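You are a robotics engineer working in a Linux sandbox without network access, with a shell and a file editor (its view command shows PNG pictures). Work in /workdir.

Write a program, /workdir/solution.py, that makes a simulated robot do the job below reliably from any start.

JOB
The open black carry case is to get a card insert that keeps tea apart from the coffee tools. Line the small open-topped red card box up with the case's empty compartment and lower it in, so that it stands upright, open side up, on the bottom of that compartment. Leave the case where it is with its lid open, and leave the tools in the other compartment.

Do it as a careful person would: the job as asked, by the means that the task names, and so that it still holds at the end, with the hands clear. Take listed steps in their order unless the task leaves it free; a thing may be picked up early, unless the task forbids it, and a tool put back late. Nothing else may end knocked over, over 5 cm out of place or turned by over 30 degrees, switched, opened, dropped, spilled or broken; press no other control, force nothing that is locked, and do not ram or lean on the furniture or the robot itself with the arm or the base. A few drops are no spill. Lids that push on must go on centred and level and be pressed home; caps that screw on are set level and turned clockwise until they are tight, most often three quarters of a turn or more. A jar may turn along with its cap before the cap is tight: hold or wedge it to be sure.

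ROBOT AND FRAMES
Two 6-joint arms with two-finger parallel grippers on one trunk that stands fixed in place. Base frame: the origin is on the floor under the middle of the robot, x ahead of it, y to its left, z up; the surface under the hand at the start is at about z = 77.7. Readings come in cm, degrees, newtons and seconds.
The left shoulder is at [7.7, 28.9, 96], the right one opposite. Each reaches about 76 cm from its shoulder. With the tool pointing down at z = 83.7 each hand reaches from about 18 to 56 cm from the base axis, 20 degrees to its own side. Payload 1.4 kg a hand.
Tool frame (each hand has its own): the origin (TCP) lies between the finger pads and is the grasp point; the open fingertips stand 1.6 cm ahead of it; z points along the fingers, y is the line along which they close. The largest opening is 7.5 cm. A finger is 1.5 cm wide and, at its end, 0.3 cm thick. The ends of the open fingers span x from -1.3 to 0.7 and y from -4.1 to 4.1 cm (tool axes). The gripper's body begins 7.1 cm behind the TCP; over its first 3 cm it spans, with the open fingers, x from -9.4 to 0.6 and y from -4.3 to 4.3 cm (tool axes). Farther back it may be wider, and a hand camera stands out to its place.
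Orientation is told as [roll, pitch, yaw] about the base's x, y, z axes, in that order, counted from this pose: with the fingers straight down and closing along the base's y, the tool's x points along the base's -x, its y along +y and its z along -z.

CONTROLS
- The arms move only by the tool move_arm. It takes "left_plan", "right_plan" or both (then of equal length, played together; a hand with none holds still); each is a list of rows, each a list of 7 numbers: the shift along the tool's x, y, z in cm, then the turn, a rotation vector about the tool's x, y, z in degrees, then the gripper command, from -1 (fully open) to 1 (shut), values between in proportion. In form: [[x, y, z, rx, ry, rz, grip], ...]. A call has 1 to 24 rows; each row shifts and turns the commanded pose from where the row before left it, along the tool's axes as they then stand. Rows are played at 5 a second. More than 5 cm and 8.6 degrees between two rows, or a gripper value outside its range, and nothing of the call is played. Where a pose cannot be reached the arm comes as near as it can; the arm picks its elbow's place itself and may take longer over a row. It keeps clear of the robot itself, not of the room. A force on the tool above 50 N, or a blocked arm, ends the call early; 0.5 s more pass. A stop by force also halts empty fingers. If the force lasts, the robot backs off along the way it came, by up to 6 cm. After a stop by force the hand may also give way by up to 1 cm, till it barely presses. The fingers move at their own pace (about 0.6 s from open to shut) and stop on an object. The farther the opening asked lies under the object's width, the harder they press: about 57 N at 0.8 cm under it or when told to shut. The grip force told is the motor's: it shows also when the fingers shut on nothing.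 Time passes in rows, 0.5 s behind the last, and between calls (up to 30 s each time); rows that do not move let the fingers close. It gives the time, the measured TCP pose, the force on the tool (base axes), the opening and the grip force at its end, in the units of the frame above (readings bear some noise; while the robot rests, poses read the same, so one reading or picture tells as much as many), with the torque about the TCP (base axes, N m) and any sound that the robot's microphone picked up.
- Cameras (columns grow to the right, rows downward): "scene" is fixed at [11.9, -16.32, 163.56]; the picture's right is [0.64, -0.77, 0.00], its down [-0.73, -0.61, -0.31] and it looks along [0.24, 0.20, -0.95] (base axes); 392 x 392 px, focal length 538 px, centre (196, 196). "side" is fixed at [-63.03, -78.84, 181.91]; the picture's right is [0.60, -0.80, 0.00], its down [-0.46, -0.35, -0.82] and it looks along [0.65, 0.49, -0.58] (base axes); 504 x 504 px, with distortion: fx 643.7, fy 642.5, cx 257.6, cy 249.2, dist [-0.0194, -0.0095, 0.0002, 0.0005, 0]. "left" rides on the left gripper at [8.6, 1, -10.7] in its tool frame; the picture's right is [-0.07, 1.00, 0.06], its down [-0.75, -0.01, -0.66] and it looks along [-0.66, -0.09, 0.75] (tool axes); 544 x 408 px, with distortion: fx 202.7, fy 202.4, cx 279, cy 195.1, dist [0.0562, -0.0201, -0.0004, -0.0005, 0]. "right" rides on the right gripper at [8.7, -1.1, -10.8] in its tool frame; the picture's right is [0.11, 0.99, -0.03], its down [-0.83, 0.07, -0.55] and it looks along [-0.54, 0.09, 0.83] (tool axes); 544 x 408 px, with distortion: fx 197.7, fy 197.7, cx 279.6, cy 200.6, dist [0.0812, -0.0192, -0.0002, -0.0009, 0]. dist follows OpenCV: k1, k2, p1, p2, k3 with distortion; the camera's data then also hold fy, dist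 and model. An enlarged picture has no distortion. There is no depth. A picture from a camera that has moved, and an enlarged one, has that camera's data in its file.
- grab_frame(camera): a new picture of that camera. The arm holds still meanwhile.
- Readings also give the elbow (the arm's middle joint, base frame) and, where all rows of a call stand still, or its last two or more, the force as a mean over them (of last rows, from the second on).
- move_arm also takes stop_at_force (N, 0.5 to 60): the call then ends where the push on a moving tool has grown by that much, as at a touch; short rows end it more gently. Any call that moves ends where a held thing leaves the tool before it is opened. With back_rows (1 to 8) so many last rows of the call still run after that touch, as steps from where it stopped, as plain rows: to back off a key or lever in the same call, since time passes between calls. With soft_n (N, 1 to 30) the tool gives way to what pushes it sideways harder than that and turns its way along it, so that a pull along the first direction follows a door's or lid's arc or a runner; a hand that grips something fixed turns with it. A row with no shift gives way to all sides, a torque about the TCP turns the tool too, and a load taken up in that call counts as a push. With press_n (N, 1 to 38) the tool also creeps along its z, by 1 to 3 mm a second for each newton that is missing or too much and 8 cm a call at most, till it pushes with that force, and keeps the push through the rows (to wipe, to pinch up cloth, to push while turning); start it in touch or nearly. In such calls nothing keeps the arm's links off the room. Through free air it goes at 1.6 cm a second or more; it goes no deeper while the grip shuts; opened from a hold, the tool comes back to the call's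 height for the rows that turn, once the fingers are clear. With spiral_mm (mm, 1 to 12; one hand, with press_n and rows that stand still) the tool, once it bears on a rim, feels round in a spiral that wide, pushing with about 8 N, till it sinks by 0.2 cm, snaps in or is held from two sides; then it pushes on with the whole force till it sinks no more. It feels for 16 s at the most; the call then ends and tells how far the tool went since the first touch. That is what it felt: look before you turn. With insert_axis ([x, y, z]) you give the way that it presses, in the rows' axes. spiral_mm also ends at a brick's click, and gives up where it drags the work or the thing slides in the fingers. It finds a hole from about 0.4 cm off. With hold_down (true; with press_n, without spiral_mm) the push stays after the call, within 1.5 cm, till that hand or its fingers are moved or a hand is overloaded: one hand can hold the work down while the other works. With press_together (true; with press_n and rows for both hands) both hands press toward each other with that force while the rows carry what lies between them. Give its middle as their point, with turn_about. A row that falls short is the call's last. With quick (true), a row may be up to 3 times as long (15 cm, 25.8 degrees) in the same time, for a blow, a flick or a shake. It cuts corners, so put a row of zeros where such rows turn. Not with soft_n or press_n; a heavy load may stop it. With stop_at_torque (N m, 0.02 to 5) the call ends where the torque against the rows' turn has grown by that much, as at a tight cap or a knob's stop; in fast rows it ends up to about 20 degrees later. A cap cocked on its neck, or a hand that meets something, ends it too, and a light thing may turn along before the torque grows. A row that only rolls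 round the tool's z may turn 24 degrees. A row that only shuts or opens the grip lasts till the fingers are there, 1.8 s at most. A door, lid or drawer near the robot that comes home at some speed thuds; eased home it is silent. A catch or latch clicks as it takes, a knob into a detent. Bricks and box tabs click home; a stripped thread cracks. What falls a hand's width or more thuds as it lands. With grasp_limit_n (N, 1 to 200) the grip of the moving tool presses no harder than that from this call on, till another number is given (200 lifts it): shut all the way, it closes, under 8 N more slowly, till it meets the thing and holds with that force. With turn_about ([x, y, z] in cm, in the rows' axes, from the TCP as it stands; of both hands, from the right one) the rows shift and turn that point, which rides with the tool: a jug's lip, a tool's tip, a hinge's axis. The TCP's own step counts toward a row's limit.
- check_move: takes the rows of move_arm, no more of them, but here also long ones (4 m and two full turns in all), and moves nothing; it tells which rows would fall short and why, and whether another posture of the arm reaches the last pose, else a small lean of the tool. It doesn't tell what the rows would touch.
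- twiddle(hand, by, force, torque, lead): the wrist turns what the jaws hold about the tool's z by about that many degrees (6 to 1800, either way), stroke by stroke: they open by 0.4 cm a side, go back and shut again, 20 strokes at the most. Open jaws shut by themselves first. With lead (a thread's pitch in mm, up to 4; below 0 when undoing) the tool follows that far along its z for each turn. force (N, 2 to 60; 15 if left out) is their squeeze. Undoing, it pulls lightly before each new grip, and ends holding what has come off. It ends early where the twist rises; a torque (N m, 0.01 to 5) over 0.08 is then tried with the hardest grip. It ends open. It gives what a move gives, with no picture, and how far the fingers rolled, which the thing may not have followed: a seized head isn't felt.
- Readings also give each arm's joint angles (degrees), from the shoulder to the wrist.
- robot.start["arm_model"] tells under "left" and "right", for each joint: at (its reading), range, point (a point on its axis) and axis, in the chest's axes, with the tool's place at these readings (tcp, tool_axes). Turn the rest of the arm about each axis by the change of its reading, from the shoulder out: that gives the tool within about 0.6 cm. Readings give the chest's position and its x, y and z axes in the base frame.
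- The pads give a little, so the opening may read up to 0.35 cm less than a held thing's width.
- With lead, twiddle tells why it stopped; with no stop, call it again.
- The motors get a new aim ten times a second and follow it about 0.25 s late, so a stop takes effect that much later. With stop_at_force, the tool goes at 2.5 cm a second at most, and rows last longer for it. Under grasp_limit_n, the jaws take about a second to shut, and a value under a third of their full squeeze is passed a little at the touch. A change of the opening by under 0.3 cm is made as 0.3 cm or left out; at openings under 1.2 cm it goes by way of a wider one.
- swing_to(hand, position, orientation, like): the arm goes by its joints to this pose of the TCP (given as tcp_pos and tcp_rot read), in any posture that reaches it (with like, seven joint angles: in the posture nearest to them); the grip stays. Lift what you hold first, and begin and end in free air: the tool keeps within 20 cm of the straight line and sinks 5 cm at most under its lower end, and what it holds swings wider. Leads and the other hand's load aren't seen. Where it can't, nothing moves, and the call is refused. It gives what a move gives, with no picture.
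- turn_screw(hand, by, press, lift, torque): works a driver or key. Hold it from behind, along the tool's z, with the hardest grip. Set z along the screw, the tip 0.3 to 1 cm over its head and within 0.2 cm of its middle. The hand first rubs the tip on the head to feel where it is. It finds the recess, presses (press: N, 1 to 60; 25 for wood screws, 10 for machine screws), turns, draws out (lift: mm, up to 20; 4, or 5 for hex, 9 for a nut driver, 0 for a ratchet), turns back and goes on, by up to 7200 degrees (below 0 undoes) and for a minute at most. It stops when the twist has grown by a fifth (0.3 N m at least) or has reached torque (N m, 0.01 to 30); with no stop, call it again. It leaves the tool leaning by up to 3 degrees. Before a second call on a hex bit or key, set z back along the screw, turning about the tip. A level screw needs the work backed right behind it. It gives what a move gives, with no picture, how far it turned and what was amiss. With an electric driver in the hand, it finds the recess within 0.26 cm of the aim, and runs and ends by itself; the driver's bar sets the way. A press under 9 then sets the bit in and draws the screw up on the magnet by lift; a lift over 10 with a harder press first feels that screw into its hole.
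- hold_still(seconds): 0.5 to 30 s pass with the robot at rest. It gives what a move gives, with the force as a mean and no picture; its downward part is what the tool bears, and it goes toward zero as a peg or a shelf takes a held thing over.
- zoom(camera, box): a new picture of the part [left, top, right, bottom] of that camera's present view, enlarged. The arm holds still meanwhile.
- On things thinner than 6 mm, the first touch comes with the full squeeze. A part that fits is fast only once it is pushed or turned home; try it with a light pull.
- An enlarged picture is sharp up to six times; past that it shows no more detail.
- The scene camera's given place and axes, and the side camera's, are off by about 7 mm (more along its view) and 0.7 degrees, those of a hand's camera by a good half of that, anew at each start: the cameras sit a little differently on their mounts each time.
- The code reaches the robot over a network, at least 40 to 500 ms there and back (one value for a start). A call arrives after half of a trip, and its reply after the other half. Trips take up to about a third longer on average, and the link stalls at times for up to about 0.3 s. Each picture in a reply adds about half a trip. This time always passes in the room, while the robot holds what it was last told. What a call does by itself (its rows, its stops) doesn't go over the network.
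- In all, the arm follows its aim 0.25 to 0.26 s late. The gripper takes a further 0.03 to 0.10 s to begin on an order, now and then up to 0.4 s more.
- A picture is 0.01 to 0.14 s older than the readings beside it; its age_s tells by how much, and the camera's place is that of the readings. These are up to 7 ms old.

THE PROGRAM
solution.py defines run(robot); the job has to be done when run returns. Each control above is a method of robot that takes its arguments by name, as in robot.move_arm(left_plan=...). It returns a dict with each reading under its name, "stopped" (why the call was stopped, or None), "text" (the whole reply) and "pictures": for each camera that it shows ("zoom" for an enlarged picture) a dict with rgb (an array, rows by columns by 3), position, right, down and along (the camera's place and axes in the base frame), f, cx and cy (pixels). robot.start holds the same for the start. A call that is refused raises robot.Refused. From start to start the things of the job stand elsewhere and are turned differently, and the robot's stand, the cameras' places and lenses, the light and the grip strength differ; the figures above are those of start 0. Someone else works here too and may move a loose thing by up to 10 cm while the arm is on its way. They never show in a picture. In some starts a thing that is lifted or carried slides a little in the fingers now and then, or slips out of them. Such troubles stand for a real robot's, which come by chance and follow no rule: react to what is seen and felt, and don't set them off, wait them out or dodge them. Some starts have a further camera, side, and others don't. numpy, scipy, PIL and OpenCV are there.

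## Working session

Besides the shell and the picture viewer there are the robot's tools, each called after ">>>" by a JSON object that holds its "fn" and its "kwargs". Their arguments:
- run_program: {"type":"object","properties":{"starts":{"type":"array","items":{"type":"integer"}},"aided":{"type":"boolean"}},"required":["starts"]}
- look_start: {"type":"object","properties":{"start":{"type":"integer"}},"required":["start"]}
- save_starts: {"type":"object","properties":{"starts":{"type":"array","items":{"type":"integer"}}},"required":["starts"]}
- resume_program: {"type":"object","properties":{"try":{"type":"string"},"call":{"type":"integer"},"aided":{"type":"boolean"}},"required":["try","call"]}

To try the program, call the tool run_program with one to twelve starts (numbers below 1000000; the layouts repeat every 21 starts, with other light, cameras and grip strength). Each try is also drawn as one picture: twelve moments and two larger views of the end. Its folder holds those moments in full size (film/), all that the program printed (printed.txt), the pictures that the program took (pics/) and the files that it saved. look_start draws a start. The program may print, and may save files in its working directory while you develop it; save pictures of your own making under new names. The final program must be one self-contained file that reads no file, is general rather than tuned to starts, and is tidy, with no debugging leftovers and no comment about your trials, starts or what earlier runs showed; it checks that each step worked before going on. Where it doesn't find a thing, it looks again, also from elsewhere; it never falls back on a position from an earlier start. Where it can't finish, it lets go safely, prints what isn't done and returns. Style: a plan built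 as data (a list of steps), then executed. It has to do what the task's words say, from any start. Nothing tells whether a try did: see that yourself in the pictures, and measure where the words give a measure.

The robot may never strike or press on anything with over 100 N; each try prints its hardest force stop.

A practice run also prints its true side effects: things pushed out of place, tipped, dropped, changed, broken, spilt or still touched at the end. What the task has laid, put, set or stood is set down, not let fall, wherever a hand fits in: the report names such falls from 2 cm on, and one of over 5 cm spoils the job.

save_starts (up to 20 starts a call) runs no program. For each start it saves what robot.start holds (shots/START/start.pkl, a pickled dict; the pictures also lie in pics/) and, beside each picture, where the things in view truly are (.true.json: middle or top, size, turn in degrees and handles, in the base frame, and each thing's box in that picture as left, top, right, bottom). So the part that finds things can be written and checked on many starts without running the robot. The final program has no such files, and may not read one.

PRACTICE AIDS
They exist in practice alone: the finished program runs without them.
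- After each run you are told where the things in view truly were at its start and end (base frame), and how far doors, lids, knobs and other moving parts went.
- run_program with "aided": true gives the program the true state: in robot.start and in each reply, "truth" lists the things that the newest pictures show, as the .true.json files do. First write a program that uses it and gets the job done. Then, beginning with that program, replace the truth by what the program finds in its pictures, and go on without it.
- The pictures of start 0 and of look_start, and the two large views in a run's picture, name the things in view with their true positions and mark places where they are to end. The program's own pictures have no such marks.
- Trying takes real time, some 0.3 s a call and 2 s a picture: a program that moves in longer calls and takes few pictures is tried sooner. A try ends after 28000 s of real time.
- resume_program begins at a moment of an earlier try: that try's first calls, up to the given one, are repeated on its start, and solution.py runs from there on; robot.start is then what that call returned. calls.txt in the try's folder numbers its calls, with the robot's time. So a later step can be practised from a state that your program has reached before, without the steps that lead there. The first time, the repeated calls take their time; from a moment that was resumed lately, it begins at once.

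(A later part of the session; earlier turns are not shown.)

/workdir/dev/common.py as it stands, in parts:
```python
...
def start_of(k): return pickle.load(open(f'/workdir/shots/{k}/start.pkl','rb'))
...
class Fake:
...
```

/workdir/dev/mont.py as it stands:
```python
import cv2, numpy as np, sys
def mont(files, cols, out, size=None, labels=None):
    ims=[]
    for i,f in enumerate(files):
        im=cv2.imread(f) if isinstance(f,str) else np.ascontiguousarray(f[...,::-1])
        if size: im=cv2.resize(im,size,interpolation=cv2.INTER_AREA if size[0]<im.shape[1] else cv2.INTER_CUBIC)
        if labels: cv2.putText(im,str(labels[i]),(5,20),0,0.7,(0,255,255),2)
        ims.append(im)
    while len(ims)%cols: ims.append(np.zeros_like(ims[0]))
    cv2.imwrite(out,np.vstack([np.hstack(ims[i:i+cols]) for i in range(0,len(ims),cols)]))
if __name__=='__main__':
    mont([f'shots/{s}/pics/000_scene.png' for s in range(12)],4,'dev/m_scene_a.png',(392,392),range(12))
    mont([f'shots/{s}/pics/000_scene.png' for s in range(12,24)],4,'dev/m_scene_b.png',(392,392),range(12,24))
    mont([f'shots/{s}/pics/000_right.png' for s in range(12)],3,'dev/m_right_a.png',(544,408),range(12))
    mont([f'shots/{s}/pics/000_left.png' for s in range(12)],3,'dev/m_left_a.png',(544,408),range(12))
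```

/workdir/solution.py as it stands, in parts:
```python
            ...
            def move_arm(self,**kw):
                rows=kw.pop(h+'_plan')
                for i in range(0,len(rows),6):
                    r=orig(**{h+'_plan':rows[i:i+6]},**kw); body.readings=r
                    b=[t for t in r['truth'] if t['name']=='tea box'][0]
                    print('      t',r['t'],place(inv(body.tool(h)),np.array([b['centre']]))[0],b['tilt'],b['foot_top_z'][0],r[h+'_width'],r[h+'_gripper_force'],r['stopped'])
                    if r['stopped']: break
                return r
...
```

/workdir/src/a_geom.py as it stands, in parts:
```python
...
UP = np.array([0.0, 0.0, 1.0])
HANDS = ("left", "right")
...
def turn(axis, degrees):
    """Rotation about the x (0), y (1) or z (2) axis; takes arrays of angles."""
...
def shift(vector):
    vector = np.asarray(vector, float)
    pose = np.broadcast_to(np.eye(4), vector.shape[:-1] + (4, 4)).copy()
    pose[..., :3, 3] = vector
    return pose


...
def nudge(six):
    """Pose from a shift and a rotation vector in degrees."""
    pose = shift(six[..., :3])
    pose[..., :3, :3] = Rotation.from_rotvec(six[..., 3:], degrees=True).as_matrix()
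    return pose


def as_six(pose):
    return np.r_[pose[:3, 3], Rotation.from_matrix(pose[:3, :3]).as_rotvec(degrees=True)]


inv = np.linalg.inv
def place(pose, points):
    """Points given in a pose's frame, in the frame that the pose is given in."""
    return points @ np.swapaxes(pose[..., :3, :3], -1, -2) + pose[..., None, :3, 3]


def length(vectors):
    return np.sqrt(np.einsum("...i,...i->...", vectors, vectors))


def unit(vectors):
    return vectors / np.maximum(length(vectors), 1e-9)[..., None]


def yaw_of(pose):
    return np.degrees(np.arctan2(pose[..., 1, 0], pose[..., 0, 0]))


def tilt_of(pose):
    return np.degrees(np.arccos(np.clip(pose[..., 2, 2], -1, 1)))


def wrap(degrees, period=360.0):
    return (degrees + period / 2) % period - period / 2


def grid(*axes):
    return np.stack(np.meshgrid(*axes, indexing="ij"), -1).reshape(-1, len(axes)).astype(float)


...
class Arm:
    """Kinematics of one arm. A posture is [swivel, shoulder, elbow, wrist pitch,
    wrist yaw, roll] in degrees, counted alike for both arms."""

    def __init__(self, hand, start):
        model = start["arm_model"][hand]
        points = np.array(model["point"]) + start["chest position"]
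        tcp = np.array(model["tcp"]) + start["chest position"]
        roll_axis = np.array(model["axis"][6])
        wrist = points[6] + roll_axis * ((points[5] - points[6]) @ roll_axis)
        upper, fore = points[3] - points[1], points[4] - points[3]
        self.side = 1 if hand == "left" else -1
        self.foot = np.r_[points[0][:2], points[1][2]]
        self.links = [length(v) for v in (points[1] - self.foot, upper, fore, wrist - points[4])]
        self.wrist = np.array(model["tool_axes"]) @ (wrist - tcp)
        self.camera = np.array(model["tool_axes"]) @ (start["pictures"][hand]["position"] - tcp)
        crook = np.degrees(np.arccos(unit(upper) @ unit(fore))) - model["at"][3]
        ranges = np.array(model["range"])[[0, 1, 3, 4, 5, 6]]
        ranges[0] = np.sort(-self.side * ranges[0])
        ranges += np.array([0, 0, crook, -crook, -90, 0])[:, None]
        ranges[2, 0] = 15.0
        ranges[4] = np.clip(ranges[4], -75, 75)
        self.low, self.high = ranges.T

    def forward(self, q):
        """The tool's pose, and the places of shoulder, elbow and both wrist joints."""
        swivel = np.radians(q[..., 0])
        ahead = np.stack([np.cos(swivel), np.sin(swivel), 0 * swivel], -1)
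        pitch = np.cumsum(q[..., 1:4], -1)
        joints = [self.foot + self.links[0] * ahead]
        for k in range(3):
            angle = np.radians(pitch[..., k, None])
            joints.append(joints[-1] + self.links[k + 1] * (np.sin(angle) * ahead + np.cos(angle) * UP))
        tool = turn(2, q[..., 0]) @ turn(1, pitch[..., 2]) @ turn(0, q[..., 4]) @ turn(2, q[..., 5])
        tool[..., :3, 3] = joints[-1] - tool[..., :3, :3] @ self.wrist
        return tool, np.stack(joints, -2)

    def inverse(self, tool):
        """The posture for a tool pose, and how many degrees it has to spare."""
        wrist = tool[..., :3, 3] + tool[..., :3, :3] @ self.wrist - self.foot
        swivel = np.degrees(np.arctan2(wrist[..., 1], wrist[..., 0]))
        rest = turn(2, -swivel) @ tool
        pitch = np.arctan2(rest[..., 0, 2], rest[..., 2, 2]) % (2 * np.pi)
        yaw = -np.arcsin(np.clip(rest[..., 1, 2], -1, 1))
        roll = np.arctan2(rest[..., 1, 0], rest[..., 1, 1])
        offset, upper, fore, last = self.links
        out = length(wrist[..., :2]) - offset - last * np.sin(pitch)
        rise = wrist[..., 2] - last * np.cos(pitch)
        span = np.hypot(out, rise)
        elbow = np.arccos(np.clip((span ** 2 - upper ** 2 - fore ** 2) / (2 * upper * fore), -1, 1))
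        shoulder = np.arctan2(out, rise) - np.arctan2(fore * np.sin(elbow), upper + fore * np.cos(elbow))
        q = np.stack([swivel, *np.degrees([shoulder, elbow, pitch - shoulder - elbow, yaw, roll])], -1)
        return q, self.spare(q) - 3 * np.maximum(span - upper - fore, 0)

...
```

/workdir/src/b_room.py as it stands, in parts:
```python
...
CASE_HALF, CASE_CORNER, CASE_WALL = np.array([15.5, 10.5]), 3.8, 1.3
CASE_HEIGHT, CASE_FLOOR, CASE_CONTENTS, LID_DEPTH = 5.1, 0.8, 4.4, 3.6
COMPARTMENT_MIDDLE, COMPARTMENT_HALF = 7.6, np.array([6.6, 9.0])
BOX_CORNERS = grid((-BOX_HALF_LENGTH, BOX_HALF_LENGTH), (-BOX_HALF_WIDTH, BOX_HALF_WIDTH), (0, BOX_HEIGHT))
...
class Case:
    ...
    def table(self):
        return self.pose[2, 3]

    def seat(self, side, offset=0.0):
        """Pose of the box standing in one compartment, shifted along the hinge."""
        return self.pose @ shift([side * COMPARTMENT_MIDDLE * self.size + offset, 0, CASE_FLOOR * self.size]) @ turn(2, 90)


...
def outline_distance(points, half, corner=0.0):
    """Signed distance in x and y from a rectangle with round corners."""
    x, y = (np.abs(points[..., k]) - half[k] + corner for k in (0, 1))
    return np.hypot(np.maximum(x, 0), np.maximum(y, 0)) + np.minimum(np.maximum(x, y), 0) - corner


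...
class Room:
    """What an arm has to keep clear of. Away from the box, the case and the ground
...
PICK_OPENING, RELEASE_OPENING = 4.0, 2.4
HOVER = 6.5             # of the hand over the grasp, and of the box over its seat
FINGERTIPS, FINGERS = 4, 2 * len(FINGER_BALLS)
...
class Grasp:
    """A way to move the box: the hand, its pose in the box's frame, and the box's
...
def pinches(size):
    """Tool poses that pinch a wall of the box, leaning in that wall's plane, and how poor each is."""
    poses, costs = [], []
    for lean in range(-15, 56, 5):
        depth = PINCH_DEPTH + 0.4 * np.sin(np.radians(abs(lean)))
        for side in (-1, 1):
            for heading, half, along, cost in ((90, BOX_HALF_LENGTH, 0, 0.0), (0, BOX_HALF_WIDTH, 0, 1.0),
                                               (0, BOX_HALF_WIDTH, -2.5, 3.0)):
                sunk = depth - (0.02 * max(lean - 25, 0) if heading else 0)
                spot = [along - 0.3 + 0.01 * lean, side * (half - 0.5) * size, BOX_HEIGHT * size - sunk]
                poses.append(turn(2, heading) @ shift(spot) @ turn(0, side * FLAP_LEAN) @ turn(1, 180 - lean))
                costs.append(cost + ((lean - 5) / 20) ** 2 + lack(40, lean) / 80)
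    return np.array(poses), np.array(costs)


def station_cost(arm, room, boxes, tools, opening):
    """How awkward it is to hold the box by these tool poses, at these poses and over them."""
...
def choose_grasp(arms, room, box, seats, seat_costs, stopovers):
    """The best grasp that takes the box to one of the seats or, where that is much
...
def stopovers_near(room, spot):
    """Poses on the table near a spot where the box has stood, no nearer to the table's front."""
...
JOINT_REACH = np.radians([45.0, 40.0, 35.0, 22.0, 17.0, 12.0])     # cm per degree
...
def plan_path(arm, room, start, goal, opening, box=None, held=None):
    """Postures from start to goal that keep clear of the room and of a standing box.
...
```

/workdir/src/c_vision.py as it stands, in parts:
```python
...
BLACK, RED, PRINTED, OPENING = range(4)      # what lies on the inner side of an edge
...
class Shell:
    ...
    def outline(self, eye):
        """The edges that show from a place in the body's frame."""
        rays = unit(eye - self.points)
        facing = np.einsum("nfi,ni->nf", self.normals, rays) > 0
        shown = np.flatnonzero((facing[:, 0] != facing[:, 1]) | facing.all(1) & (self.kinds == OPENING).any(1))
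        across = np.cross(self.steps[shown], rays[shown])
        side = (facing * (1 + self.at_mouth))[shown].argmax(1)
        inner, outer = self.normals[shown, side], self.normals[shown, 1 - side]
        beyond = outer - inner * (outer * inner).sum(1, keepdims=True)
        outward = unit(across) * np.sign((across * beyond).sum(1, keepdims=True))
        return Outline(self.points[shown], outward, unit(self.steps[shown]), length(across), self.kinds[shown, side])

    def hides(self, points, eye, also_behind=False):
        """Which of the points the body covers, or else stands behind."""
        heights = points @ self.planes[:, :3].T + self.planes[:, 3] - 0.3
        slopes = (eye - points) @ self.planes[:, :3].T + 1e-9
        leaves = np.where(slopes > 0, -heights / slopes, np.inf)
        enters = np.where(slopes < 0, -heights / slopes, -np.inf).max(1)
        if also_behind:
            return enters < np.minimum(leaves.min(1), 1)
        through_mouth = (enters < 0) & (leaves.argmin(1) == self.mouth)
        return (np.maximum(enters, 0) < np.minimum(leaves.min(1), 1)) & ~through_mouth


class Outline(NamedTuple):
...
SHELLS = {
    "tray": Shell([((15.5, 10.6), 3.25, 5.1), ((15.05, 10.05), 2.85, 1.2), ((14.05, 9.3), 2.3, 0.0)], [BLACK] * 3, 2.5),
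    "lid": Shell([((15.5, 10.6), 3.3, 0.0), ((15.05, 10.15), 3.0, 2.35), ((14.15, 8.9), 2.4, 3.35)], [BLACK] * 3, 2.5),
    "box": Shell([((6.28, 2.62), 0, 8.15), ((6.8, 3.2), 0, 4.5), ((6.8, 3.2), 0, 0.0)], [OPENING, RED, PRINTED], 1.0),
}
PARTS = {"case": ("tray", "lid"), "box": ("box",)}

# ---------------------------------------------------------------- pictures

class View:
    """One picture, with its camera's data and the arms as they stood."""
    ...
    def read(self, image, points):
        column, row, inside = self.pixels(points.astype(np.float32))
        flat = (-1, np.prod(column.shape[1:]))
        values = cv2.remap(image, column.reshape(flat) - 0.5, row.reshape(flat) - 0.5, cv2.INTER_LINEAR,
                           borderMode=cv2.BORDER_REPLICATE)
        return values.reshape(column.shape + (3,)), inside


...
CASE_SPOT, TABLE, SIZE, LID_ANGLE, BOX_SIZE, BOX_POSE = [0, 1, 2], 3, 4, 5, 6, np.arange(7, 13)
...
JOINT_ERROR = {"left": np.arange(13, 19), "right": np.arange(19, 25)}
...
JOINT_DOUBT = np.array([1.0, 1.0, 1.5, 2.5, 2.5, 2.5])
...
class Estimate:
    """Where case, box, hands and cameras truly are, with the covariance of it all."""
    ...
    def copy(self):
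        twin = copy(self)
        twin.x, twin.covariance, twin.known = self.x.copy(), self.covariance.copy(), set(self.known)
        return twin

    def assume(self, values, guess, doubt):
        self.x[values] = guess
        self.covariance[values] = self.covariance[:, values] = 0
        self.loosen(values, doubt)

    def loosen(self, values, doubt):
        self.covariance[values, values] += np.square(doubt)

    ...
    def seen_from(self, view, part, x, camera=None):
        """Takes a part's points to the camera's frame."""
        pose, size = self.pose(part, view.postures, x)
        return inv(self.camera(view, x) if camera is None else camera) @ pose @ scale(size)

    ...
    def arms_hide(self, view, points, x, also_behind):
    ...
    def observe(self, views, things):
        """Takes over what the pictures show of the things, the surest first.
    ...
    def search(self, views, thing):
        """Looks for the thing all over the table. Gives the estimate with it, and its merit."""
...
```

View /workdir/dev/t.png

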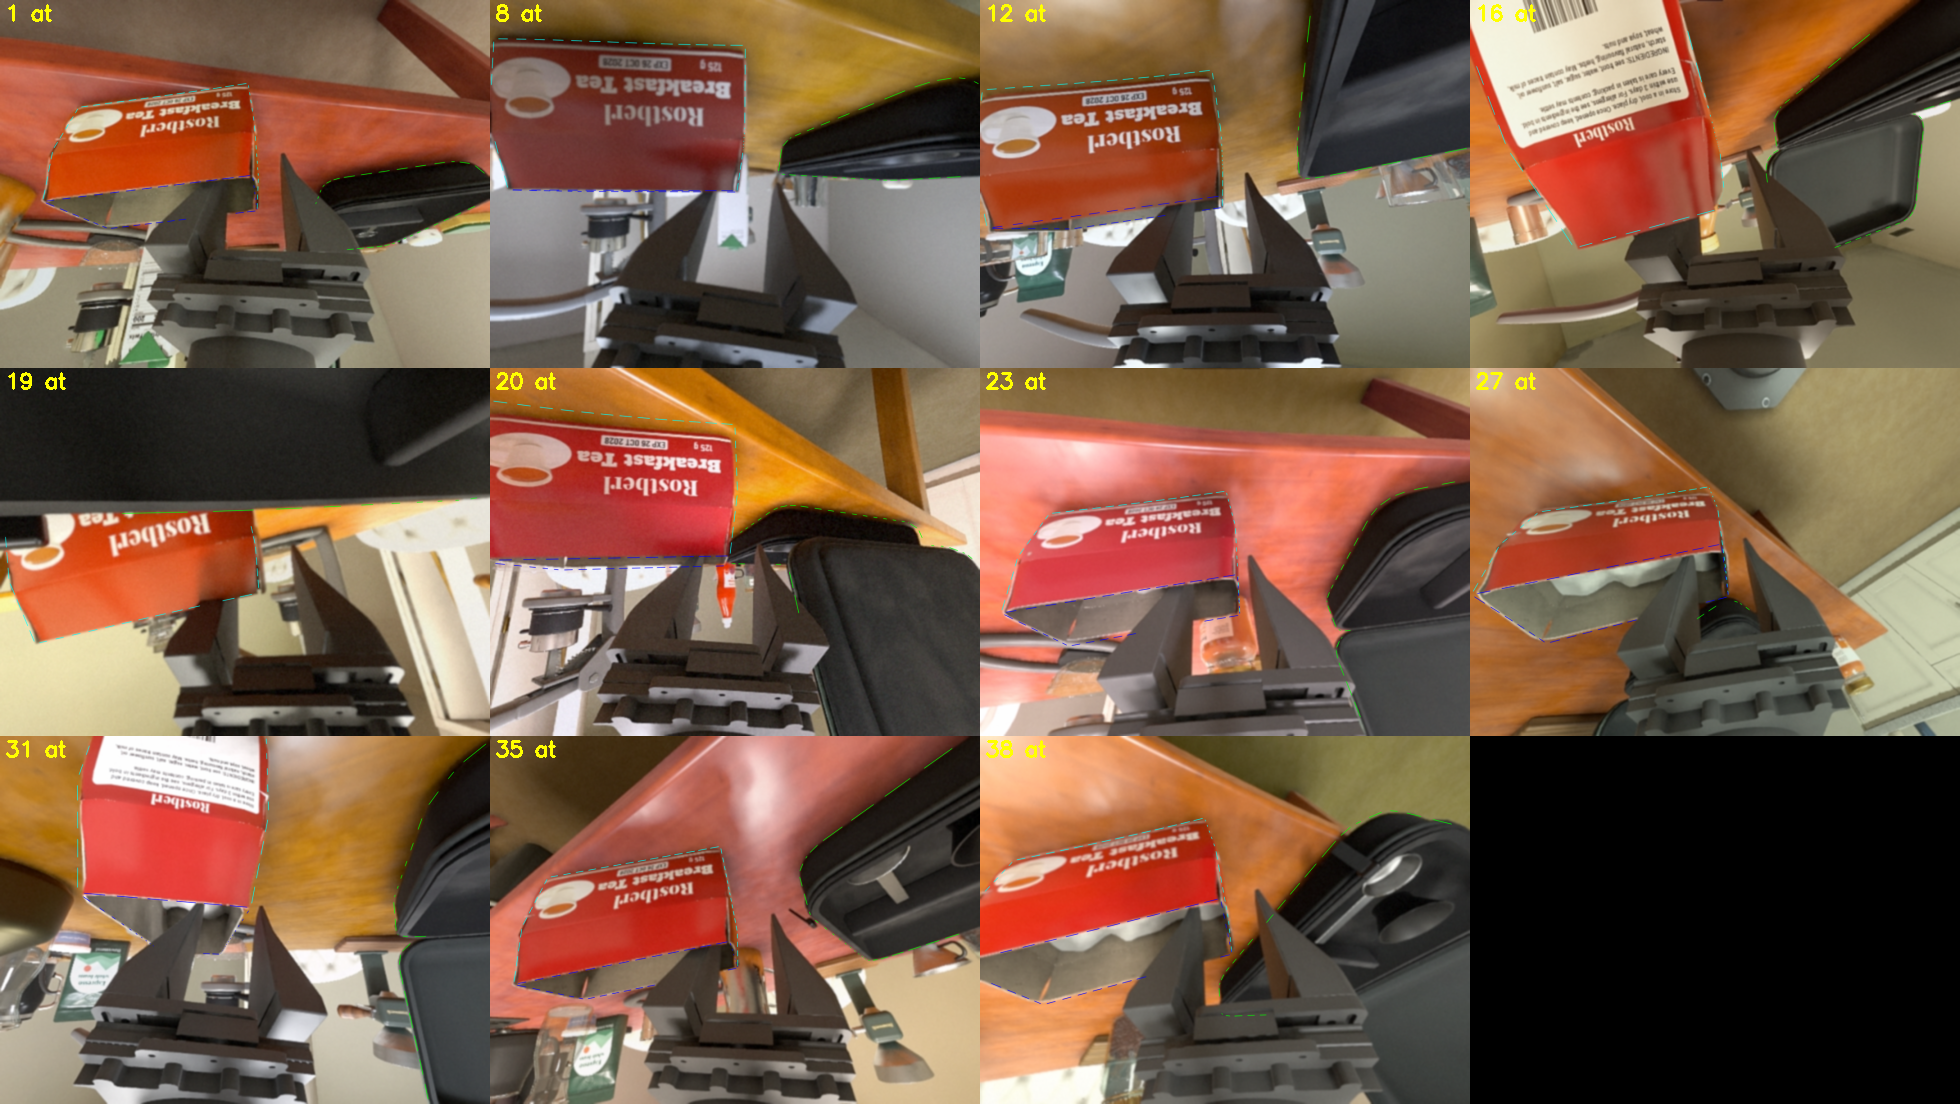

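```bash
cd /workdir && python - <<'EOF'
p='src/c_vision.py'; s=open(p).read()
a=s.index('        rays = unit(eye - self.points)\n'); b=s.index('    def hides')
s=s[:a]+'''        rays = unit(eye - self.points)
        slant = np.einsum("nfi,ni->nf", self.normals, rays) - 0.06 * (self.kinds == OPENING)
        facing = slant > 0
        crease = facing.all(1) & (self.kinds == OPENING).any(1)
        shown = np.flatnonzero(crease | (facing[:, 0] != facing[:, 1]))
        side = (facing * (1 + self.at_mouth))[shown].argmax(1)
        inner, outer, kinds = self.normals[shown, side], self.normals[shown, 1 - side], self.kinds[shown, side]
        across = np.cross(self.steps[shown], rays[shown])
        beyond = outer - inner * (outer * inner).sum(1, keepdims=True)
        outward = unit(across) * np.sign((across * beyond).sum(1, keepdims=True))
        # Seen from low down, the far rim has the room behind it rather than the table.
        weight = np.where((kinds == OPENING) & ~crease[shown], np.minimum(slant[shown, side] / 0.3, 1), 1)
        return Outline(self.points[shown], outward, unit(self.steps[shown]), weight * length(across), kinds)

'''+s[b:]
open(p,'w').write(s)

p='src/a_geom.py'; s=open(p).read()
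s=s.replace('''    wrist yaw, roll] in degrees, counted alike for both arms."""''','''    wrist yaw, roll] in degrees as the motors read them, counted alike for both arms;
    the joints truly stand `error` beyond that."""''')
s=s.replace("        self.low, self.high = ranges.T\n","        self.low, self.high = ranges.T\n        self.error = np.zeros(6)\n")
s=s.replace("        swivel = np.radians(q[..., 0])\n","        q = q + self.error\n        swivel = np.radians(q[..., 0])\n")
s=s.replace("pitch - shoulder - elbow, yaw, roll])], -1)\n","pitch - shoulder - elbow, yaw, roll])], -1) - self.error\n")
open(p,'w').write(s)
EOF
cat > src/d_motion.py <<'EOF'


# ---------------------------------------------------------------- motion

FULL_OPENING = 7.5


class Setback(Exception):
    """A step did not work."""


class Body:
    """The robot, with its latest readings and with what each hand was last told.
    `models` are the arms as the motors take them to be, `arms` as the cameras show them."""

    def __init__(self, robot):
        self.robot, self.readings = robot, robot.start
        self.models = {hand: Arm(hand, robot.start) for hand in HANDS}
        self.arms = {hand: Arm(hand, robot.start) for hand in HANDS}
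        self.aim = {hand: self.reading(hand) for hand in HANDS}
        self.opening = {hand: min(self.width(hand), FULL_OPENING) for hand in HANDS}

    def reading(self, hand):
        roll, pitch, yaw = self.readings[hand + "_tcp_rot"]
        return shift(self.readings[hand + "_tcp_pos"]) @ turn(2, yaw) @ turn(1, pitch) @ turn(0, roll) @ turn(1, 180)

    def posture(self, hand):
        return self.models[hand].inverse(self.reading(hand))[0]

    def postures(self):
        return {hand: self.posture(hand) for hand in HANDS}

    def tool(self, hand):
        return self.arms[hand].forward(self.posture(hand))[0]

    def width(self, hand):
        return self.readings[hand + "_width"]

    def lead(self, hand):
        """How far each joint's aim lies beyond the joint."""
        return self.models[hand].inverse(self.aim[hand])[0] - self.posture(hand)

    def rows_through(self, hand, postures, pace):
        """Rows of at most `pace` cm that lead the hand's aim through the postures."""
        model, grip = self.models[hand], 1 - 2 * self.opening[hand] / FULL_OPENING
        rows, here = [], self.aim[hand]
        for pose in model.forward(np.clip(postures, model.low + 1, model.high - 1))[0]:
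            way = as_six(inv(here) @ pose)
            count = int(max(length(way[:3]) / pace, length(way[3:]) / min(4 * pace, 7.5))) + 1
            marks = nudge(np.linspace(0, 1, count + 1)[:, None] * way)
            rows += [[*as_six(inv(a) @ b).tolist(), grip] for a, b in zip(marks, marks[1:])]
            here = pose
        return rows

    def move(self, routes, pace, **options):
        """Leads each hand through its postures."""
        plans = {hand: self.rows_through(hand, postures, pace) for hand, postures in routes.items()}
        count = max(map(len, plans.values()))
        for rows in plans.values():
            rows += [[0.0] * 6 + rows[-1][6:]] * (count - len(rows))
        for first in range(0, count, 24):
            part = {hand + "_plan": rows[first:first + 24] for hand, rows in plans.items()}
            try:
                self.readings = self.robot.move_arm(**part, **options)
            except self.robot.Refused as refusal:
                raise Setback(f"a move was refused: {refusal}") from refusal
            if self.readings["stopped"] or "out of reach" in self.readings["text"]:
                self.aim.update({hand: self.reading(hand) for hand in plans})
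                raise Setback(self.readings["stopped"] or "a pose was out of reach")
            for hand in plans:
                for row in part[hand + "_plan"]:
                    self.aim[hand] = self.aim[hand] @ nudge(np.array(row[:6]))

    def posture_for(self, hand, target):
        posture, spare = self.arms[hand].inverse(target)
        if spare < -1:
            raise Setback(f"the {hand} hand can't reach its place")
        return posture

    def settle(self, hand, target, within=0.2, pace=1.0):
        """Goes straight to the target, and aims past it until the soft joints have got there."""
        wanted = self.posture_for(hand, target)
        lead = self.lead(hand) * (length(target[:3, 3] - self.tool(hand)[:3, 3]) < 2)
        for _ in range(7):
            before = self.posture(hand)
            self.move({hand: [wanted + lead]}, pace)
            off = as_six(inv(target) @ self.tool(hand))
            if length(off[:3]) < within and length(off[3:]) < 1.5:
                return
            missing = wanted - self.posture(hand)
            stuck = np.abs(self.posture(hand) - before) < 0.03
            lead = np.where((lead * missing < 0) & (np.abs(missing) > 0.12), 0.3 * lead, lead)
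            lead = np.clip(lead + missing * np.where(stuck, 1.6, 1.0), -3, 3)
        if length(off[:3]) > within + 0.7:
            raise Setback(f"something holds the {hand} hand back")

    def shift_aim(self, hand, way):
        self.move({hand: [self.models[hand].inverse(shift(way) @ self.aim[hand])[0]]}, 0.4)

    def set_opening(self, hand, opening, **options):
        self.opening[hand] = opening
        self.move({hand: [self.posture(hand) + self.lead(hand)] * 3}, 1.0, **options)

    def way_up(self, hand, height):
        """Postures that take the fingertips straight up; the hand leans as far as the wrist needs."""
        arm, tool, swivel = self.arms[hand], self.tool(hand), self.posture(hand)[0]
        leans = turn(2, swivel) @ turn(1, -np.arange(60.0)) @ turn(2, -swivel) @ shift(-tool[:3, 3]) @ tool
        rises = np.linspace(0, height, int(height / 2) + 2)[1:]
        postures = arm.inverse(shift(tool[:3, 3] + rises[:, None] * UP)[:, None] @ leans)[0]
        return postures[np.arange(len(rises)), (postures[..., 3] < arm.high[3] - 3).argmax(1)]
EOF
cat > src/e_job.py <<'EOF'


# ---------------------------------------------------------------- the job

CAMERAS = ("scene",) + HANDS
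CLEAR_HEIGHT = 113.0        # the hands pass over everything on the table from here up
# Postures of the left arm, high above the table, from which its camera looks over the work.
LOOKOUTS = np.array([(-8, -22, 78, 93, 0, 22), (14, -22, 78, 93, 0, 45), (-22, -8, 66, 92, 0, 0)], float)
PINCH_FORCE = 50.0
LIFT = 4.0
SURE = {"case": 55.0, "box": 9.0}      # merit from which a thing counts as found
ROUNDS = 7


class Job:
    """The steps of the job, and what they know so far."""

    def __init__(self, robot):
        self.body = Body(robot)
        self.estimate = Estimate(self.body.models)
        self.views = []
        self.empty_side = self.first_spot = self.grasp = None
        self.done = False

    # What is known

    def pose(self, part):
        return self.estimate.pose(part, self.body.postures(), self.estimate.x)[0]

    def case(self):
        return Case(self.pose("tray"), *self.estimate.x[[SIZE, LID_ANGLE]])

    def room(self, hand=None):
        other = HANDS[hand == "left"]
        balls = self.body.arms[other].balls(self.body.posture(other), self.body.width(other)) if hand else None
        return Room(self.case(), [self.first_spot], balls)

    def held(self):
        """The box's pose in the tool's frame."""
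        return inv(self.body.tool(self.grasp.hand)) @ self.pose("box")

    def box_is_seated(self):
        case, box = self.case(), self.pose("box")
        off = inv(case.seat(self.empty_side)) @ box
        return (np.abs(off[:3, 3]) < (2.0, 3.3, 1.0)).all() and tilt_of(off) < 7 and abs(wrap(yaw_of(off), 180)) < 12

    # Looking

    def take_pictures(self):
        for hand in HANDS if self.views else ():
            way = length((self.body.posture(hand) - self.views[0].postures[hand]) * JOINT_REACH)
            self.estimate.loosen(JOINT_ERROR[hand], JOINT_DOUBT * min(way / 3, 0.2 + way / 70, 0.8))
        self.views = [View(camera, self.body.robot.grab_frame(camera=camera)["pictures"][camera], self.body)
                      for camera in CAMERAS]

    def adopt(self, estimate):
        self.estimate = estimate
        for hand, arm in self.body.arms.items():
            arm.error = estimate.x[JOINT_ERROR[hand]]

    def find(self, thing):
        estimate, merit = self.estimate.search(self.views, thing)
        if merit > SURE[thing]:
            self.adopt(estimate)
        return merit > SURE[thing]

    def look(self):
        """Brings the estimate up to date, provided that both things are where they should be."""
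        self.take_pictures()
        estimate = self.estimate.copy()
        estimate.loosen(CASE_SPOT, (0.1, 0.1, 0.3))
        estimate.loosen(BOX_POSE, (0.3, 0.1, 0.3, 2, 4, 2) if estimate.holder else (0.2, 0.2, 0, 0, 0, 1.5))
        seen, missed = estimate.observe(self.views, list(PARTS))
        for thing in PARTS:
            if missed[thing] > 3 * seen[thing] + 20:
                if thing == "case":
                    self.find(thing)
                raise Setback(f"the {thing} is not where it was")
        self.adopt(estimate)

    # Moving

    def travel(self, goal, pace=3.0, **load):
        hand = self.grasp.hand
        path, gap = plan_path(self.body.arms[hand], self.room(hand), self.body.posture(hand), goal,
                              self.body.opening[hand], **load)
        if gap < 0.5:
            raise Setback("there is no free way")
        self.body.move({hand: path[1:]}, pace)

    def guide(self, target, within):
        """Steers the hand by sight to a pose, which each look may change."""
        for _ in range(4):
            self.body.settle(self.grasp.hand, target(), 0.6 * within)
            self.look()
            off = as_six(inv(target()) @ self.body.tool(self.grasp.hand))
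            if length(off[:3]) < within and length(off[3:]) < 3:
                return
        if length(off[:3]) > 2 * within:
            raise Setback("the hand doesn't get to its place")

    def lookout(self, hand, number=0):
        side = self.body.arms[hand].side
        return LOOKOUTS[number] * (side, 1, 1, 1, side, side)

    def at_box(self, height):
        return shift(height * UP) @ self.pose("box") @ self.grasp.tool

    def at_target(self, height):
        """The tool's pose that holds the box over its target, as level and true as the arm allows."""
        hand, tool, size = self.grasp.hand, inv(self.held()), self.estimate.x[SIZE]
        angles = grid(*[(0, -3, 3, -7, 7, -12, 12)] * 2, (0, -4, 4))
        boxes = nudge(np.c_[0 * angles, angles])
        boxes[:, 2, 3] -= place(boxes, BOX_CORNERS * size)[..., 2].min(1)
        boxes = self.pose("tray") @ self.grasp.target @ boxes
        cost = station_cost(self.body.arms[hand], self.room(hand), boxes, tool, RELEASE_OPENING)
        return shift(height * UP) @ boxes[np.argmin(cost + 0.3 * (angles ** 2).sum(1))] @ tool

    def clearance(self):
        """Height of the box's lowest corner over its target."""
        box = inv(self.pose("tray") @ self.grasp.target) @ self.pose("box")
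        return place(box, BOX_CORNERS * self.estimate.x[SIZE])[:, 2].min()

    # Steps

    def raise_hands(self):
        away = [hand for hand in HANDS if np.abs(self.body.posture(hand) - self.lookout(hand)).max() > 5]
        if away:
            rises = {hand: max(CLEAR_HEIGHT - self.body.tool(hand)[2, 3], 0) for hand in away}
            self.body.move({hand: self.body.way_up(hand, rises[hand]) for hand in away}, 3.0)
            self.go_to_lookouts(0)

    def go_to_lookouts(self, number):
        self.body.move({hand: np.linspace(self.body.posture(hand), self.lookout(hand, number), 9)[1:]
                        for hand in HANDS}, 3.5)

    def survey(self):
        missing = list(PARTS)
        for number in range(len(LOOKOUTS)):
            if number:
                self.go_to_lookouts(number)
            self.take_pictures()
            self.estimate.forget_box()
            if "case" not in missing:
                self.estimate.observe(self.views, ["case"])
            while missing and self.find(missing[0]):
                missing.pop(0)
            if not missing:
                break
        if number:
            self.go_to_lookouts(0)
        if missing:
            raise Setback(f"the {missing[0]} is nowhere to be seen")
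        if self.first_spot is None:
            self.first_spot = self.pose("box")[:3, 3]

    def find_empty_compartment(self):
        if self.empty_side is None:
            shine = {side: max(self.estimate.shine(view, side) for view in self.views) for side in (-1, 1)}
            if max(shine.values()) < 2 * min(shine.values()) + 0.01:
                raise Setback("the tools don't show in just one compartment")
            self.empty_side = min(shine, key=shine.get)
        self.done = self.box_is_seated()

    def reach_over_box(self):
        room, box, offsets = self.room(), self.pose("box"), np.linspace(-1.6, 1.6, 5)
        seats = [room.case.seat(self.empty_side, offset) for offset in offsets]
        grasp = choose_grasp(self.body.arms, room, box, seats, offsets ** 2, stopovers_near(room, self.first_spot))
        if grasp.cost > 90:
            raise Setback("no hand can take the box where it is")
        on_case = inv(room.case.pose)
        flip = inv(box) @ grasp.source
        self.grasp = Grasp(grasp.hand, flip @ grasp.tool, on_case @ box, on_case @ grasp.target @ inv(flip), grasp.cost)
        self.body.opening[grasp.hand] = PICK_OPENING
        self.travel(self.body.posture_for(grasp.hand, self.at_box(HOVER)), box=box)
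        self.guide(lambda: self.at_box(HOVER), 0.8)

    def pinch_wall(self):
        hand = self.grasp.hand
        self.guide(lambda: self.at_box(0), 0.5)
        self.body.set_opening(hand, 0, grasp_limit_n=PINCH_FORCE)
        if not 0.08 < self.body.width(hand) < 1.2:
            raise Setback("the fingers did not shut on the wall")
        self.estimate.fix_box_to(hand, self.held())

    def lift_box(self):
        hand = self.grasp.hand
        in_case = outline_distance(self.grasp.source[:3, 3], CASE_HALF) < 0
        self.body.settle(hand, shift((HOVER if in_case else LIFT) * UP) @ self.body.tool(hand), 0.8)
        self.look()

    def carry_box(self):
        self.travel(self.body.posture_for(self.grasp.hand, self.at_target(HOVER)), 2.5, held=self.held())

    def line_up_box(self):
        self.look()
        self.guide(lambda: self.at_target(HOVER - 1), 0.4)

    def lower_box(self):
        hand = self.grasp.hand
        self.guide(lambda: self.at_target(1.8), 0.5)
        for _ in range(10):
            before = self.clearance()
            step = np.clip(before / 2, 0.4, 0.9)
            self.body.shift_aim(hand, -step * UP)
            if self.clearance() < -1 or self.clearance() < 0.7 and before - self.clearance() < 0.3 * step:
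                break
        self.look()
        if self.clearance() > 0.9:
            raise Setback("the box doesn't get to the bottom")

    def let_go(self):
        hand = self.grasp.hand
        box = self.pose("box")
        self.estimate.stand_box(box, (self.pose("tray") @ self.grasp.target)[2, 3])
        self.body.set_opening(hand, RELEASE_OPENING)
        self.body.move({hand: self.body.way_up(hand, HOVER)}, 1.0)
        self.look()

    def withdraw(self):
        self.travel(self.lookout(self.grasp.hand), box=self.pose("box"))

    def check_box(self):
        self.look()
        self.done = self.box_is_seated()
        if not self.done:
            raise Setback("the box does not stand in the compartment yet")

    def perform(self, plan):
        """Executes the steps in turn; tells whether all of them worked."""
        for name, step in plan:
            try:
                step(self)
            except Setback as setback:
                print(f"Could not {name}: {setback}.")
                return False
            if self.done:
                break
        return True


SET_DOWN = [
    ("carry the box over", Job.carry_box),
    ("line the box up", Job.line_up_box),
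    ("lower the box", Job.lower_box),
    ("let go of the box", Job.let_go),
    ("take the hand away", Job.withdraw),
]
PLAN = [
    ("raise the hands for a clear view", Job.raise_hands),
    ("find the case and the box", Job.survey),
    ("find the empty compartment", Job.find_empty_compartment),
    ("bring a hand over the box", Job.reach_over_box),
    ("pinch a wall of the box", Job.pinch_wall),
    ("lift the box", Job.lift_box),
    *SET_DOWN,
    ("confirm the result", Job.check_box),
]


def run(robot):
    job = Job(robot)
    for _ in range(ROUNDS):
        if job.perform(PLAN):
            print("Done: the box stands upright in the empty compartment.")
            return
        if job.grasp:
            hand = job.grasp.hand
            try:
                if job.estimate.holder:
                    job.estimate.stand_box(job.pose("box"), job.case().table)
                    job.body.set_opening(hand, RELEASE_OPENING)
                job.body.move({hand: job.body.way_up(hand, HOVER)}, 1.0)
                job.withdraw()
            except Setback as setback:
                print(setback)
            job.grasp = None
    print("Not done: the box does not stand in the empty compartment.")
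EOF
cat >> src/c_vision.py <<'EOF'

    def shine(self, view, side):
        """The share of a compartment that is much brighter than its lining, as the tools are."""
        spots = grid(side * COMPARTMENT_MIDDLE + np.arange(-5.5, 5.6, 0.4), np.arange(-7.5, 7.6, 0.4), (CASE_FLOOR + 1,))
        points = place(self.seen_from(view, "tray", self.x), spots)
        colours, shown = view.read(view.colours, points[None])
        shown = shown[0] & ~self.arms_hide(view, points, self.x, True)
        for part in SHELLS:
            back = inv(self.seen_from(view, part, self.x))
            shown &= ~SHELLS[part].hides(place(back, points), back[:3, 3])
        light = colours[0, shown, 0]
        return (light > np.median(light) + 0.7).sum() / len(spots) if shown.any() else 0.0

    def forget_box(self):
        self.known.discard("box")
        self.holder, self.hold = None, np.eye(4)
        self.assume(BOX_POSE, 0, (1, 1, 0.15, 0.5, 0.5, 1))

    def fix_box_to(self, hand, hold):
        self.holder, self.hold = hand, hold
        self.assume(BOX_POSE, 0, (0.4, 0.6, 0.4, 3, 5, 3))

    def stand_box(self, pose, height):
        self.holder, self.hold = None, np.eye(4)
        self.assume(BOX_POSE, [*pose[:2, 3], height - self.x[TABLE], 0, 0, yaw_of(pose)], (0.8, 0.8, 0.5, 3, 3, 4))
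EOF
sed -i 's/^HOVER = 6.5 /HOVER = 7.0 /; s/COMPARTMENT_MIDDLE, COMPARTMENT_HALF = 7.6, np.array(\[6.6, 9.0\])/COMPARTMENT_MIDDLE = 7.6/' src/b_room.py
cat > dev/shim.py <<'EOF'


# ---- dev shim
import pickle, time, builtins, functools, traceback
_run = run
def run(robot):
    global print
    log = open('log.txt', 'w'); say = builtins.print
    def note(*a): say(*a, file=log, flush=True)
    def print(*a): note('>>', *a); say(*a)
    np.set_printoptions(precision=2, suppress=True, linewidth=200)
    calls = []; T = {t['name']: t for t in robot.start.get('truth') or []}
    class Rec:
        start = robot.start; Refused = robot.Refused
        def __getattr__(self, name):
            def call(**kw):
                r = getattr(robot, name)(**kw)
                keep = dict(r); keep['pictures'] = {c: dict(p, rgb=cv2.imencode('.png', p['rgb'])[1]) for c, p in r['pictures'].items()}
                calls.append((name, kw, keep))
                for t in r.get('truth') or []: T[t['name']] = t
                return r
            return call
    def state(j):
        s = ''
        if 'tea box' in T and len(j.estimate.known) == 2:
            b, c = T['tea box'], T['carry case']; C = shift([*c['centre'][:2], c['foot_top_z'][0]]) @ turn(2, c['yaw']); sz = c['size'][0] / 31
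            true = place(inv(C), np.array([b['centre']]))[0]; rel = inv(j.pose('tray')) @ j.pose('box')
            s = 'true %s yaw %.0f tilt %.0f foot %.1f | err %s %.1f tilt %.0f' % (true, wrap(b['yaw'] - c['yaw'] - 90, 180), b['tilt'], b['foot_top_z'][0] - C[2, 3], place(rel, np.array([[0, 0, 3.9 * sz]]))[0] - true, wrap(yaw_of(rel) - b['yaw'] + c['yaw'], 180), tilt_of(rel))
        if j.grasp:
            h = j.grasp.hand; s += ' | %s w %.2f F %s grip %s j %s' % (h[0], j.body.width(h), j.body.readings[h + '_force'], inv(j.held())[:3, 3], j.estimate.x[JOINT_ERROR[h]].round(1))
        return s
    def wrap_method(cls, name, after):
        f = getattr(cls, name)
        def g(self, *a, **k):
            r = f(self, *a, **k); after(self, a, r); return r
        setattr(cls, name, g)
    wrap_method(Estimate, 'observe', lambda e, a, r: len(a[1]) == 2 and note('     obs c %.0f/%.0f b %.0f/%.0f' % (r[0]['case'], r[1]['case'], r[0]['box'], r[1]['box'])))
    wrap_method(Estimate, 'search', lambda e, a, r: note('     search', a[1], '%.0f' % r[1], r[0].x[:13]))
    wrap_method(Estimate, 'shine', lambda e, a, r: r and note('     shine', a[0].camera, a[1], '%.3f' % r))
    cg = choose_grasp
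    def cg2(*a):
        g = cg(*a); note('     grasp', g.hand, '%.1f' % g.cost, g.tool[:3, 3], 'lean %.0f' % (180 - tilt_of(g.source @ g.tool)), 'to', (inv(a[1].case.pose) @ g.target)[:3, 3]); return g
    pp = plan_path
    def pp2(*a, **k):
        r = pp(*a, **k); note('     gap %.1f' % r[1]); return r
    globals().update(choose_grasp=cg2, plan_path=pp2)
    perform = Job.perform
    def logged(name, step):
        def g(j):
            try: step(j)
            finally: note('%-14s #%d t %.0f' % (step.__name__[:14], len(calls), j.body.readings['t']), state(j))
        return name, g
    Job.perform = lambda self, plan: perform(self, [logged(*s) for s in plan])
    try: _run(Rec())
    except Exception: note(traceback.format_exc()); raise
    finally:
        if not hasattr(robot, 'replay'): pickle.dump(dict(start=dict(robot.start), calls=calls), open('calls.pkl', 'wb'))
EOF
cat > build.sh <<'EOF'
#!/bin/sh
# ./build.sh [dev]: concatenates src/ into solution.py (dev adds the logging shim)
cd /workdir && cat src/[a-z]_*.py > solution.py
[ "$1" = dev ] && cat dev/shim.py >> solution.py
python -c "import ast;ast.parse(open('solution.py').read())" && wc -l solution.py
EOF
chmod +x build.sh && ./build.sh dev && df -h /workdir | tail -1 && python - <<'EOF'
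import sys; sys.path.insert(0,'/workdir/dev')
from common import *
b=Body(Fake(start_of(0))); a=b.arms['left']
for q in LOOKOUTS:
    c,r=a.balls(q,7.5); print(a.forward(q)[0][:3,3],a.spare(q),(c[:22,2]-r[:22]).min(),(c[:,1]-r).min())
EOF
```

```text
1306 solution.py
/dev/vda        252G  2.0G   80G   3% /
[ 27.93  28.58 111.9 ] 8.754441785425357 109.78935729827744 19.452060097538546
[ 27.32  38.51 112.4 ] 8.754441785425357 109.59291345184195 24.191748330279452
[ 31.9   19.53 112.52] 9.754441785425357 111.15101189144697 12.105638400978656
```

>>> {"fn": "run_program", "kwargs": {"starts": [2,4,8], "aided": true}}

```text
start 2: the program ran to its end; ended at 94 s after 80 calls; force stops 0; side effects: none; picture: runs/008_start2/film.png
truly, at the start (base frame, cm): tea box middle [43.3, -8.3, 74.5], turned 103.0 degrees; carry case right compartment top [45.3, 19.1, 71.5], turned -75.0 degrees; zip slider middle [30.0, 33.9, 75.0], slid to 21.98 (shut 0.0, open 22.0); carry case middle [43.4, 26.2, 73.2], turned -75.0 degrees; coffee scoop middle [37.8, 31.9, 72.5], turned -67.0 degrees; case lid middle [58.2, 30.2, 84.7], turned to 105.0 degrees (shut 0.0, open 105.0); dosing funnel middle [44.6, 34.4, 73.1], turned -72.0 degrees; lid middle [56.4, -0.4, 80.2], turned 15.0 degrees; orange marmalade jar middle [56.4, -0.4, 75.6], turned 15.0 degrees; press lever middle [69.4, -25.7, 94.1], turned to -0.0 degrees (shut 0.0, open 110.0); press piston middle [73.3, -20.0, 87.0], slid to -0.0 (shut -0.1, open 8.1); brew cylinder middle [73.1, -20.3, 85.7], turned -125.0 degrees
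truly, at the end (base frame, cm): tea box middle [45.8, 18.7, 75.2], turned -165.0 degrees; carry case right compartment top [45.3, 19.1, 71.5], turned -75.0 degrees; zip slider middle [30.0, 33.9, 75.0], slid to 21.98 (shut 0.0, open 22.0); case lid middle [58.2, 30.2, 84.7], turned to 105.0 degrees (shut 0.0, open 105.0); coffee scoop middle [37.8, 31.9, 72.5], turned -67.0 degrees; dosing funnel middle [44.6, 34.4, 73.1], turned -72.0 degrees; carry case middle [43.4, 26.2, 73.2], turned -75.0 degrees; press lever middle [69.4, -25.7, 94.1], turned to -0.0 degrees (shut 0.0, open 110.0)
truly, parts that move: zip slider slides from 0 (shut) to 220 (open) mm: 219.8 at the start, 219.8 to 219.8 on the way, 219.8 at the end; case lid turns from 0 (shut) to 105 (open) degrees: 105 at the start, 105 to 105 on the way, 105 at the end; press lever turns from 0 (shut) to 110 (open) degrees: -0 at the start, -0 to -0 on the way, -0 at the end; press piston slides from -1 (shut) to 81 (open) mm: -0 at the start, -0 to -0 on the way, -0 at the end; mill crank turns from 0 (shut) to 360 (open) degrees: -0 at the start, -0 to -0 on the way, -0 at the end
Could not bring a hand over the box: the box is not where it was.
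Done: the box stands upright in the empty compartment.

start 4: the program ran to its end; ended at 63 s after 57 calls; force stops 0; side effects: none; picture: runs/008_start4/film.png
truly, at the start (base frame, cm): tea box middle [41.1, -20.8, 75.5], turned -60.0 degrees; carry case right compartment top [50.0, 14.7, 72.5], turned -166.0 degrees; golden syrup bottle flip lid middle [61.9, -13.0, 88.1], turned to -0.0 degrees (shut 0.0, open 150.0); press lever middle [64.3, -35.4, 95.3], turned to -0.0 degrees (shut 0.0, open 110.0); case lid middle [60.9, 1.4, 85.8], turned to 105.0 degrees (shut 0.0, open 105.0); golden syrup bottle middle [61.9, -13.0, 79.7], turned 98.0 degrees; press piston middle [66.9, -29.0, 88.2], slid to -0.0 (shut -0.1, open 8.2); carry case middle [57.3, 16.4, 74.2], turned -166.0 degrees; brew cylinder middle [66.7, -29.3, 86.9], turned -111.0 degrees; filter basket middle [65.8, -27.0, 82.9], turned 120.0 degrees; glass carafe middle [42.1, -53.7, 80.0], turned -94.0 degrees; lever espresso press middle [65.3, -33.1, 84.9], turned -112.0 degrees; cut glass bowl middle [65.2, -31.6, 75.5], turned -83.0 degrees; dosing funnel middle [65.5, 15.0, 74.2], turned -164.0 degrees; rubber cup pad middle [65.8, -32.1, 72.6], turned -111.0 degrees; coffee scoop middle [63.3, 21.9, 73.6], turned -159.0 degrees
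truly, at the end (base frame, cm): tea box middle [50.0, 15.0, 76.3], turned -76.0 degrees; carry case right compartment top [50.0, 14.7, 72.5], turned -166.0 degrees; press lever middle [64.3, -35.4, 95.3], turned to -0.0 degrees (shut 0.0, open 110.0); golden syrup bottle flip lid middle [61.9, -13.0, 88.1], turned to -0.0 degrees (shut 0.0, open 150.0); glass carafe middle [42.1, -53.7, 80.0], turned -94.0 degrees
truly, parts that move: golden syrup bottle flip lid turns from 0 (shut) to 150 (open) degrees: -0 at the start, -0 to -0 on the way, -0 at the end; press lever turns from 0 (shut) to 110 (open) degrees: -0 at the start, -0 to -0 on the way, -0 at the end; case lid turns from 0 (shut) to 105 (open) degrees: 105 at the start, 105 to 105 on the way, 105 at the end; press piston slides from -1 (shut) to 82 (open) mm: -0 at the start, -0 to -0 on the way, -0 at the end; mill crank turns from 0 (shut) to 360 (open) degrees: -0 at the start, -0 to -0 on the way, -0 at the end
Done: the box stands upright in the empty compartment.

start 8: the program ran to its end; ended at 84 s after 55 calls; force stops 0; side effects: none; picture: runs/008_start8/film.png
truly, at the start (base frame, cm): tea box middle [45.3, -14.6, 72.0], turned -67.0 degrees; carry case right compartment top [46.4, 23.2, 69.1], turned 88.0 degrees; case lid middle [31.3, 16.4, 82.0], turned to 105.0 degrees (shut 0.0, open 105.0); dosing funnel middle [42.8, 8.7, 70.8], turned 91.0 degrees; carry case middle [46.2, 16.0, 70.8], turned 88.0 degrees; coffee scoop middle [49.7, 9.0, 70.2], turned 96.0 degrees; zip slider middle [56.5, 5.0, 72.6], slid to 21.44 (shut 0.0, open 21.4); press lever middle [70.9, -26.9, 91.1], turned to -0.0 degrees (shut 0.0, open 110.0); lid middle [69.3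, 1.5, 87.0], turned 29.0 degrees; press piston middle [73.4, -20.7, 84.2], slid to -0.0 (shut -0.1, open 7.9); brew cylinder middle [73.2, -21.0, 83.0], turned -112.0 degrees; long life milk carton middle [69.3, 1.5, 77.8], turned 29.0 degrees; filter basket middle [72.3, -18.8, 79.1], turned 120.0 degrees; steel milk jug middle [70.5, 20.1, 73.7], turned -64.0 degrees; lever espresso press middle [71.8, -24.7, 81.1], turned -112.0 degrees; cut glass bowl middle [72.5, -20.8, 72.0], turned -84.0 degrees
truly, at the end (base frame, cm): tea box middle [46.6, 22.1, 72.7], turned -1.0 degrees; carry case right compartment top [46.4, 23.2, 69.1], turned 88.0 degrees; case lid middle [31.3, 16.4, 82.0], turned to 105.0 degrees (shut 0.0, open 105.0)
truly, parts that move: case lid turns from 0 (shut) to 105 (open) degrees: 105 at the start, 105 to 105 on the way, 105 at the end; zip slider slides from 0 (shut) to 214 (open) mm: 214.4 at the start, 214.4 to 214.4 on the way, 214.4 at the end; press lever turns from 0 (shut) to 110 (open) degrees: -0 at the start, -0 to -0 on the way, -0 at the end; press piston slides from -1 (shut) to 79 (open) mm: -0 at the start, -0 to -0 on the way, -0 at the end; dial turns from 0 (shut) to 355 (open) degrees: 0 at the start, 0 to 0 on the way, 0 at the end; mill crank turns from 0 (shut) to 360 (open) degrees: -0 at the start, -0 to -0 on the way, -0 at the end
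Done: the box stands upright in the empty compartment.
```

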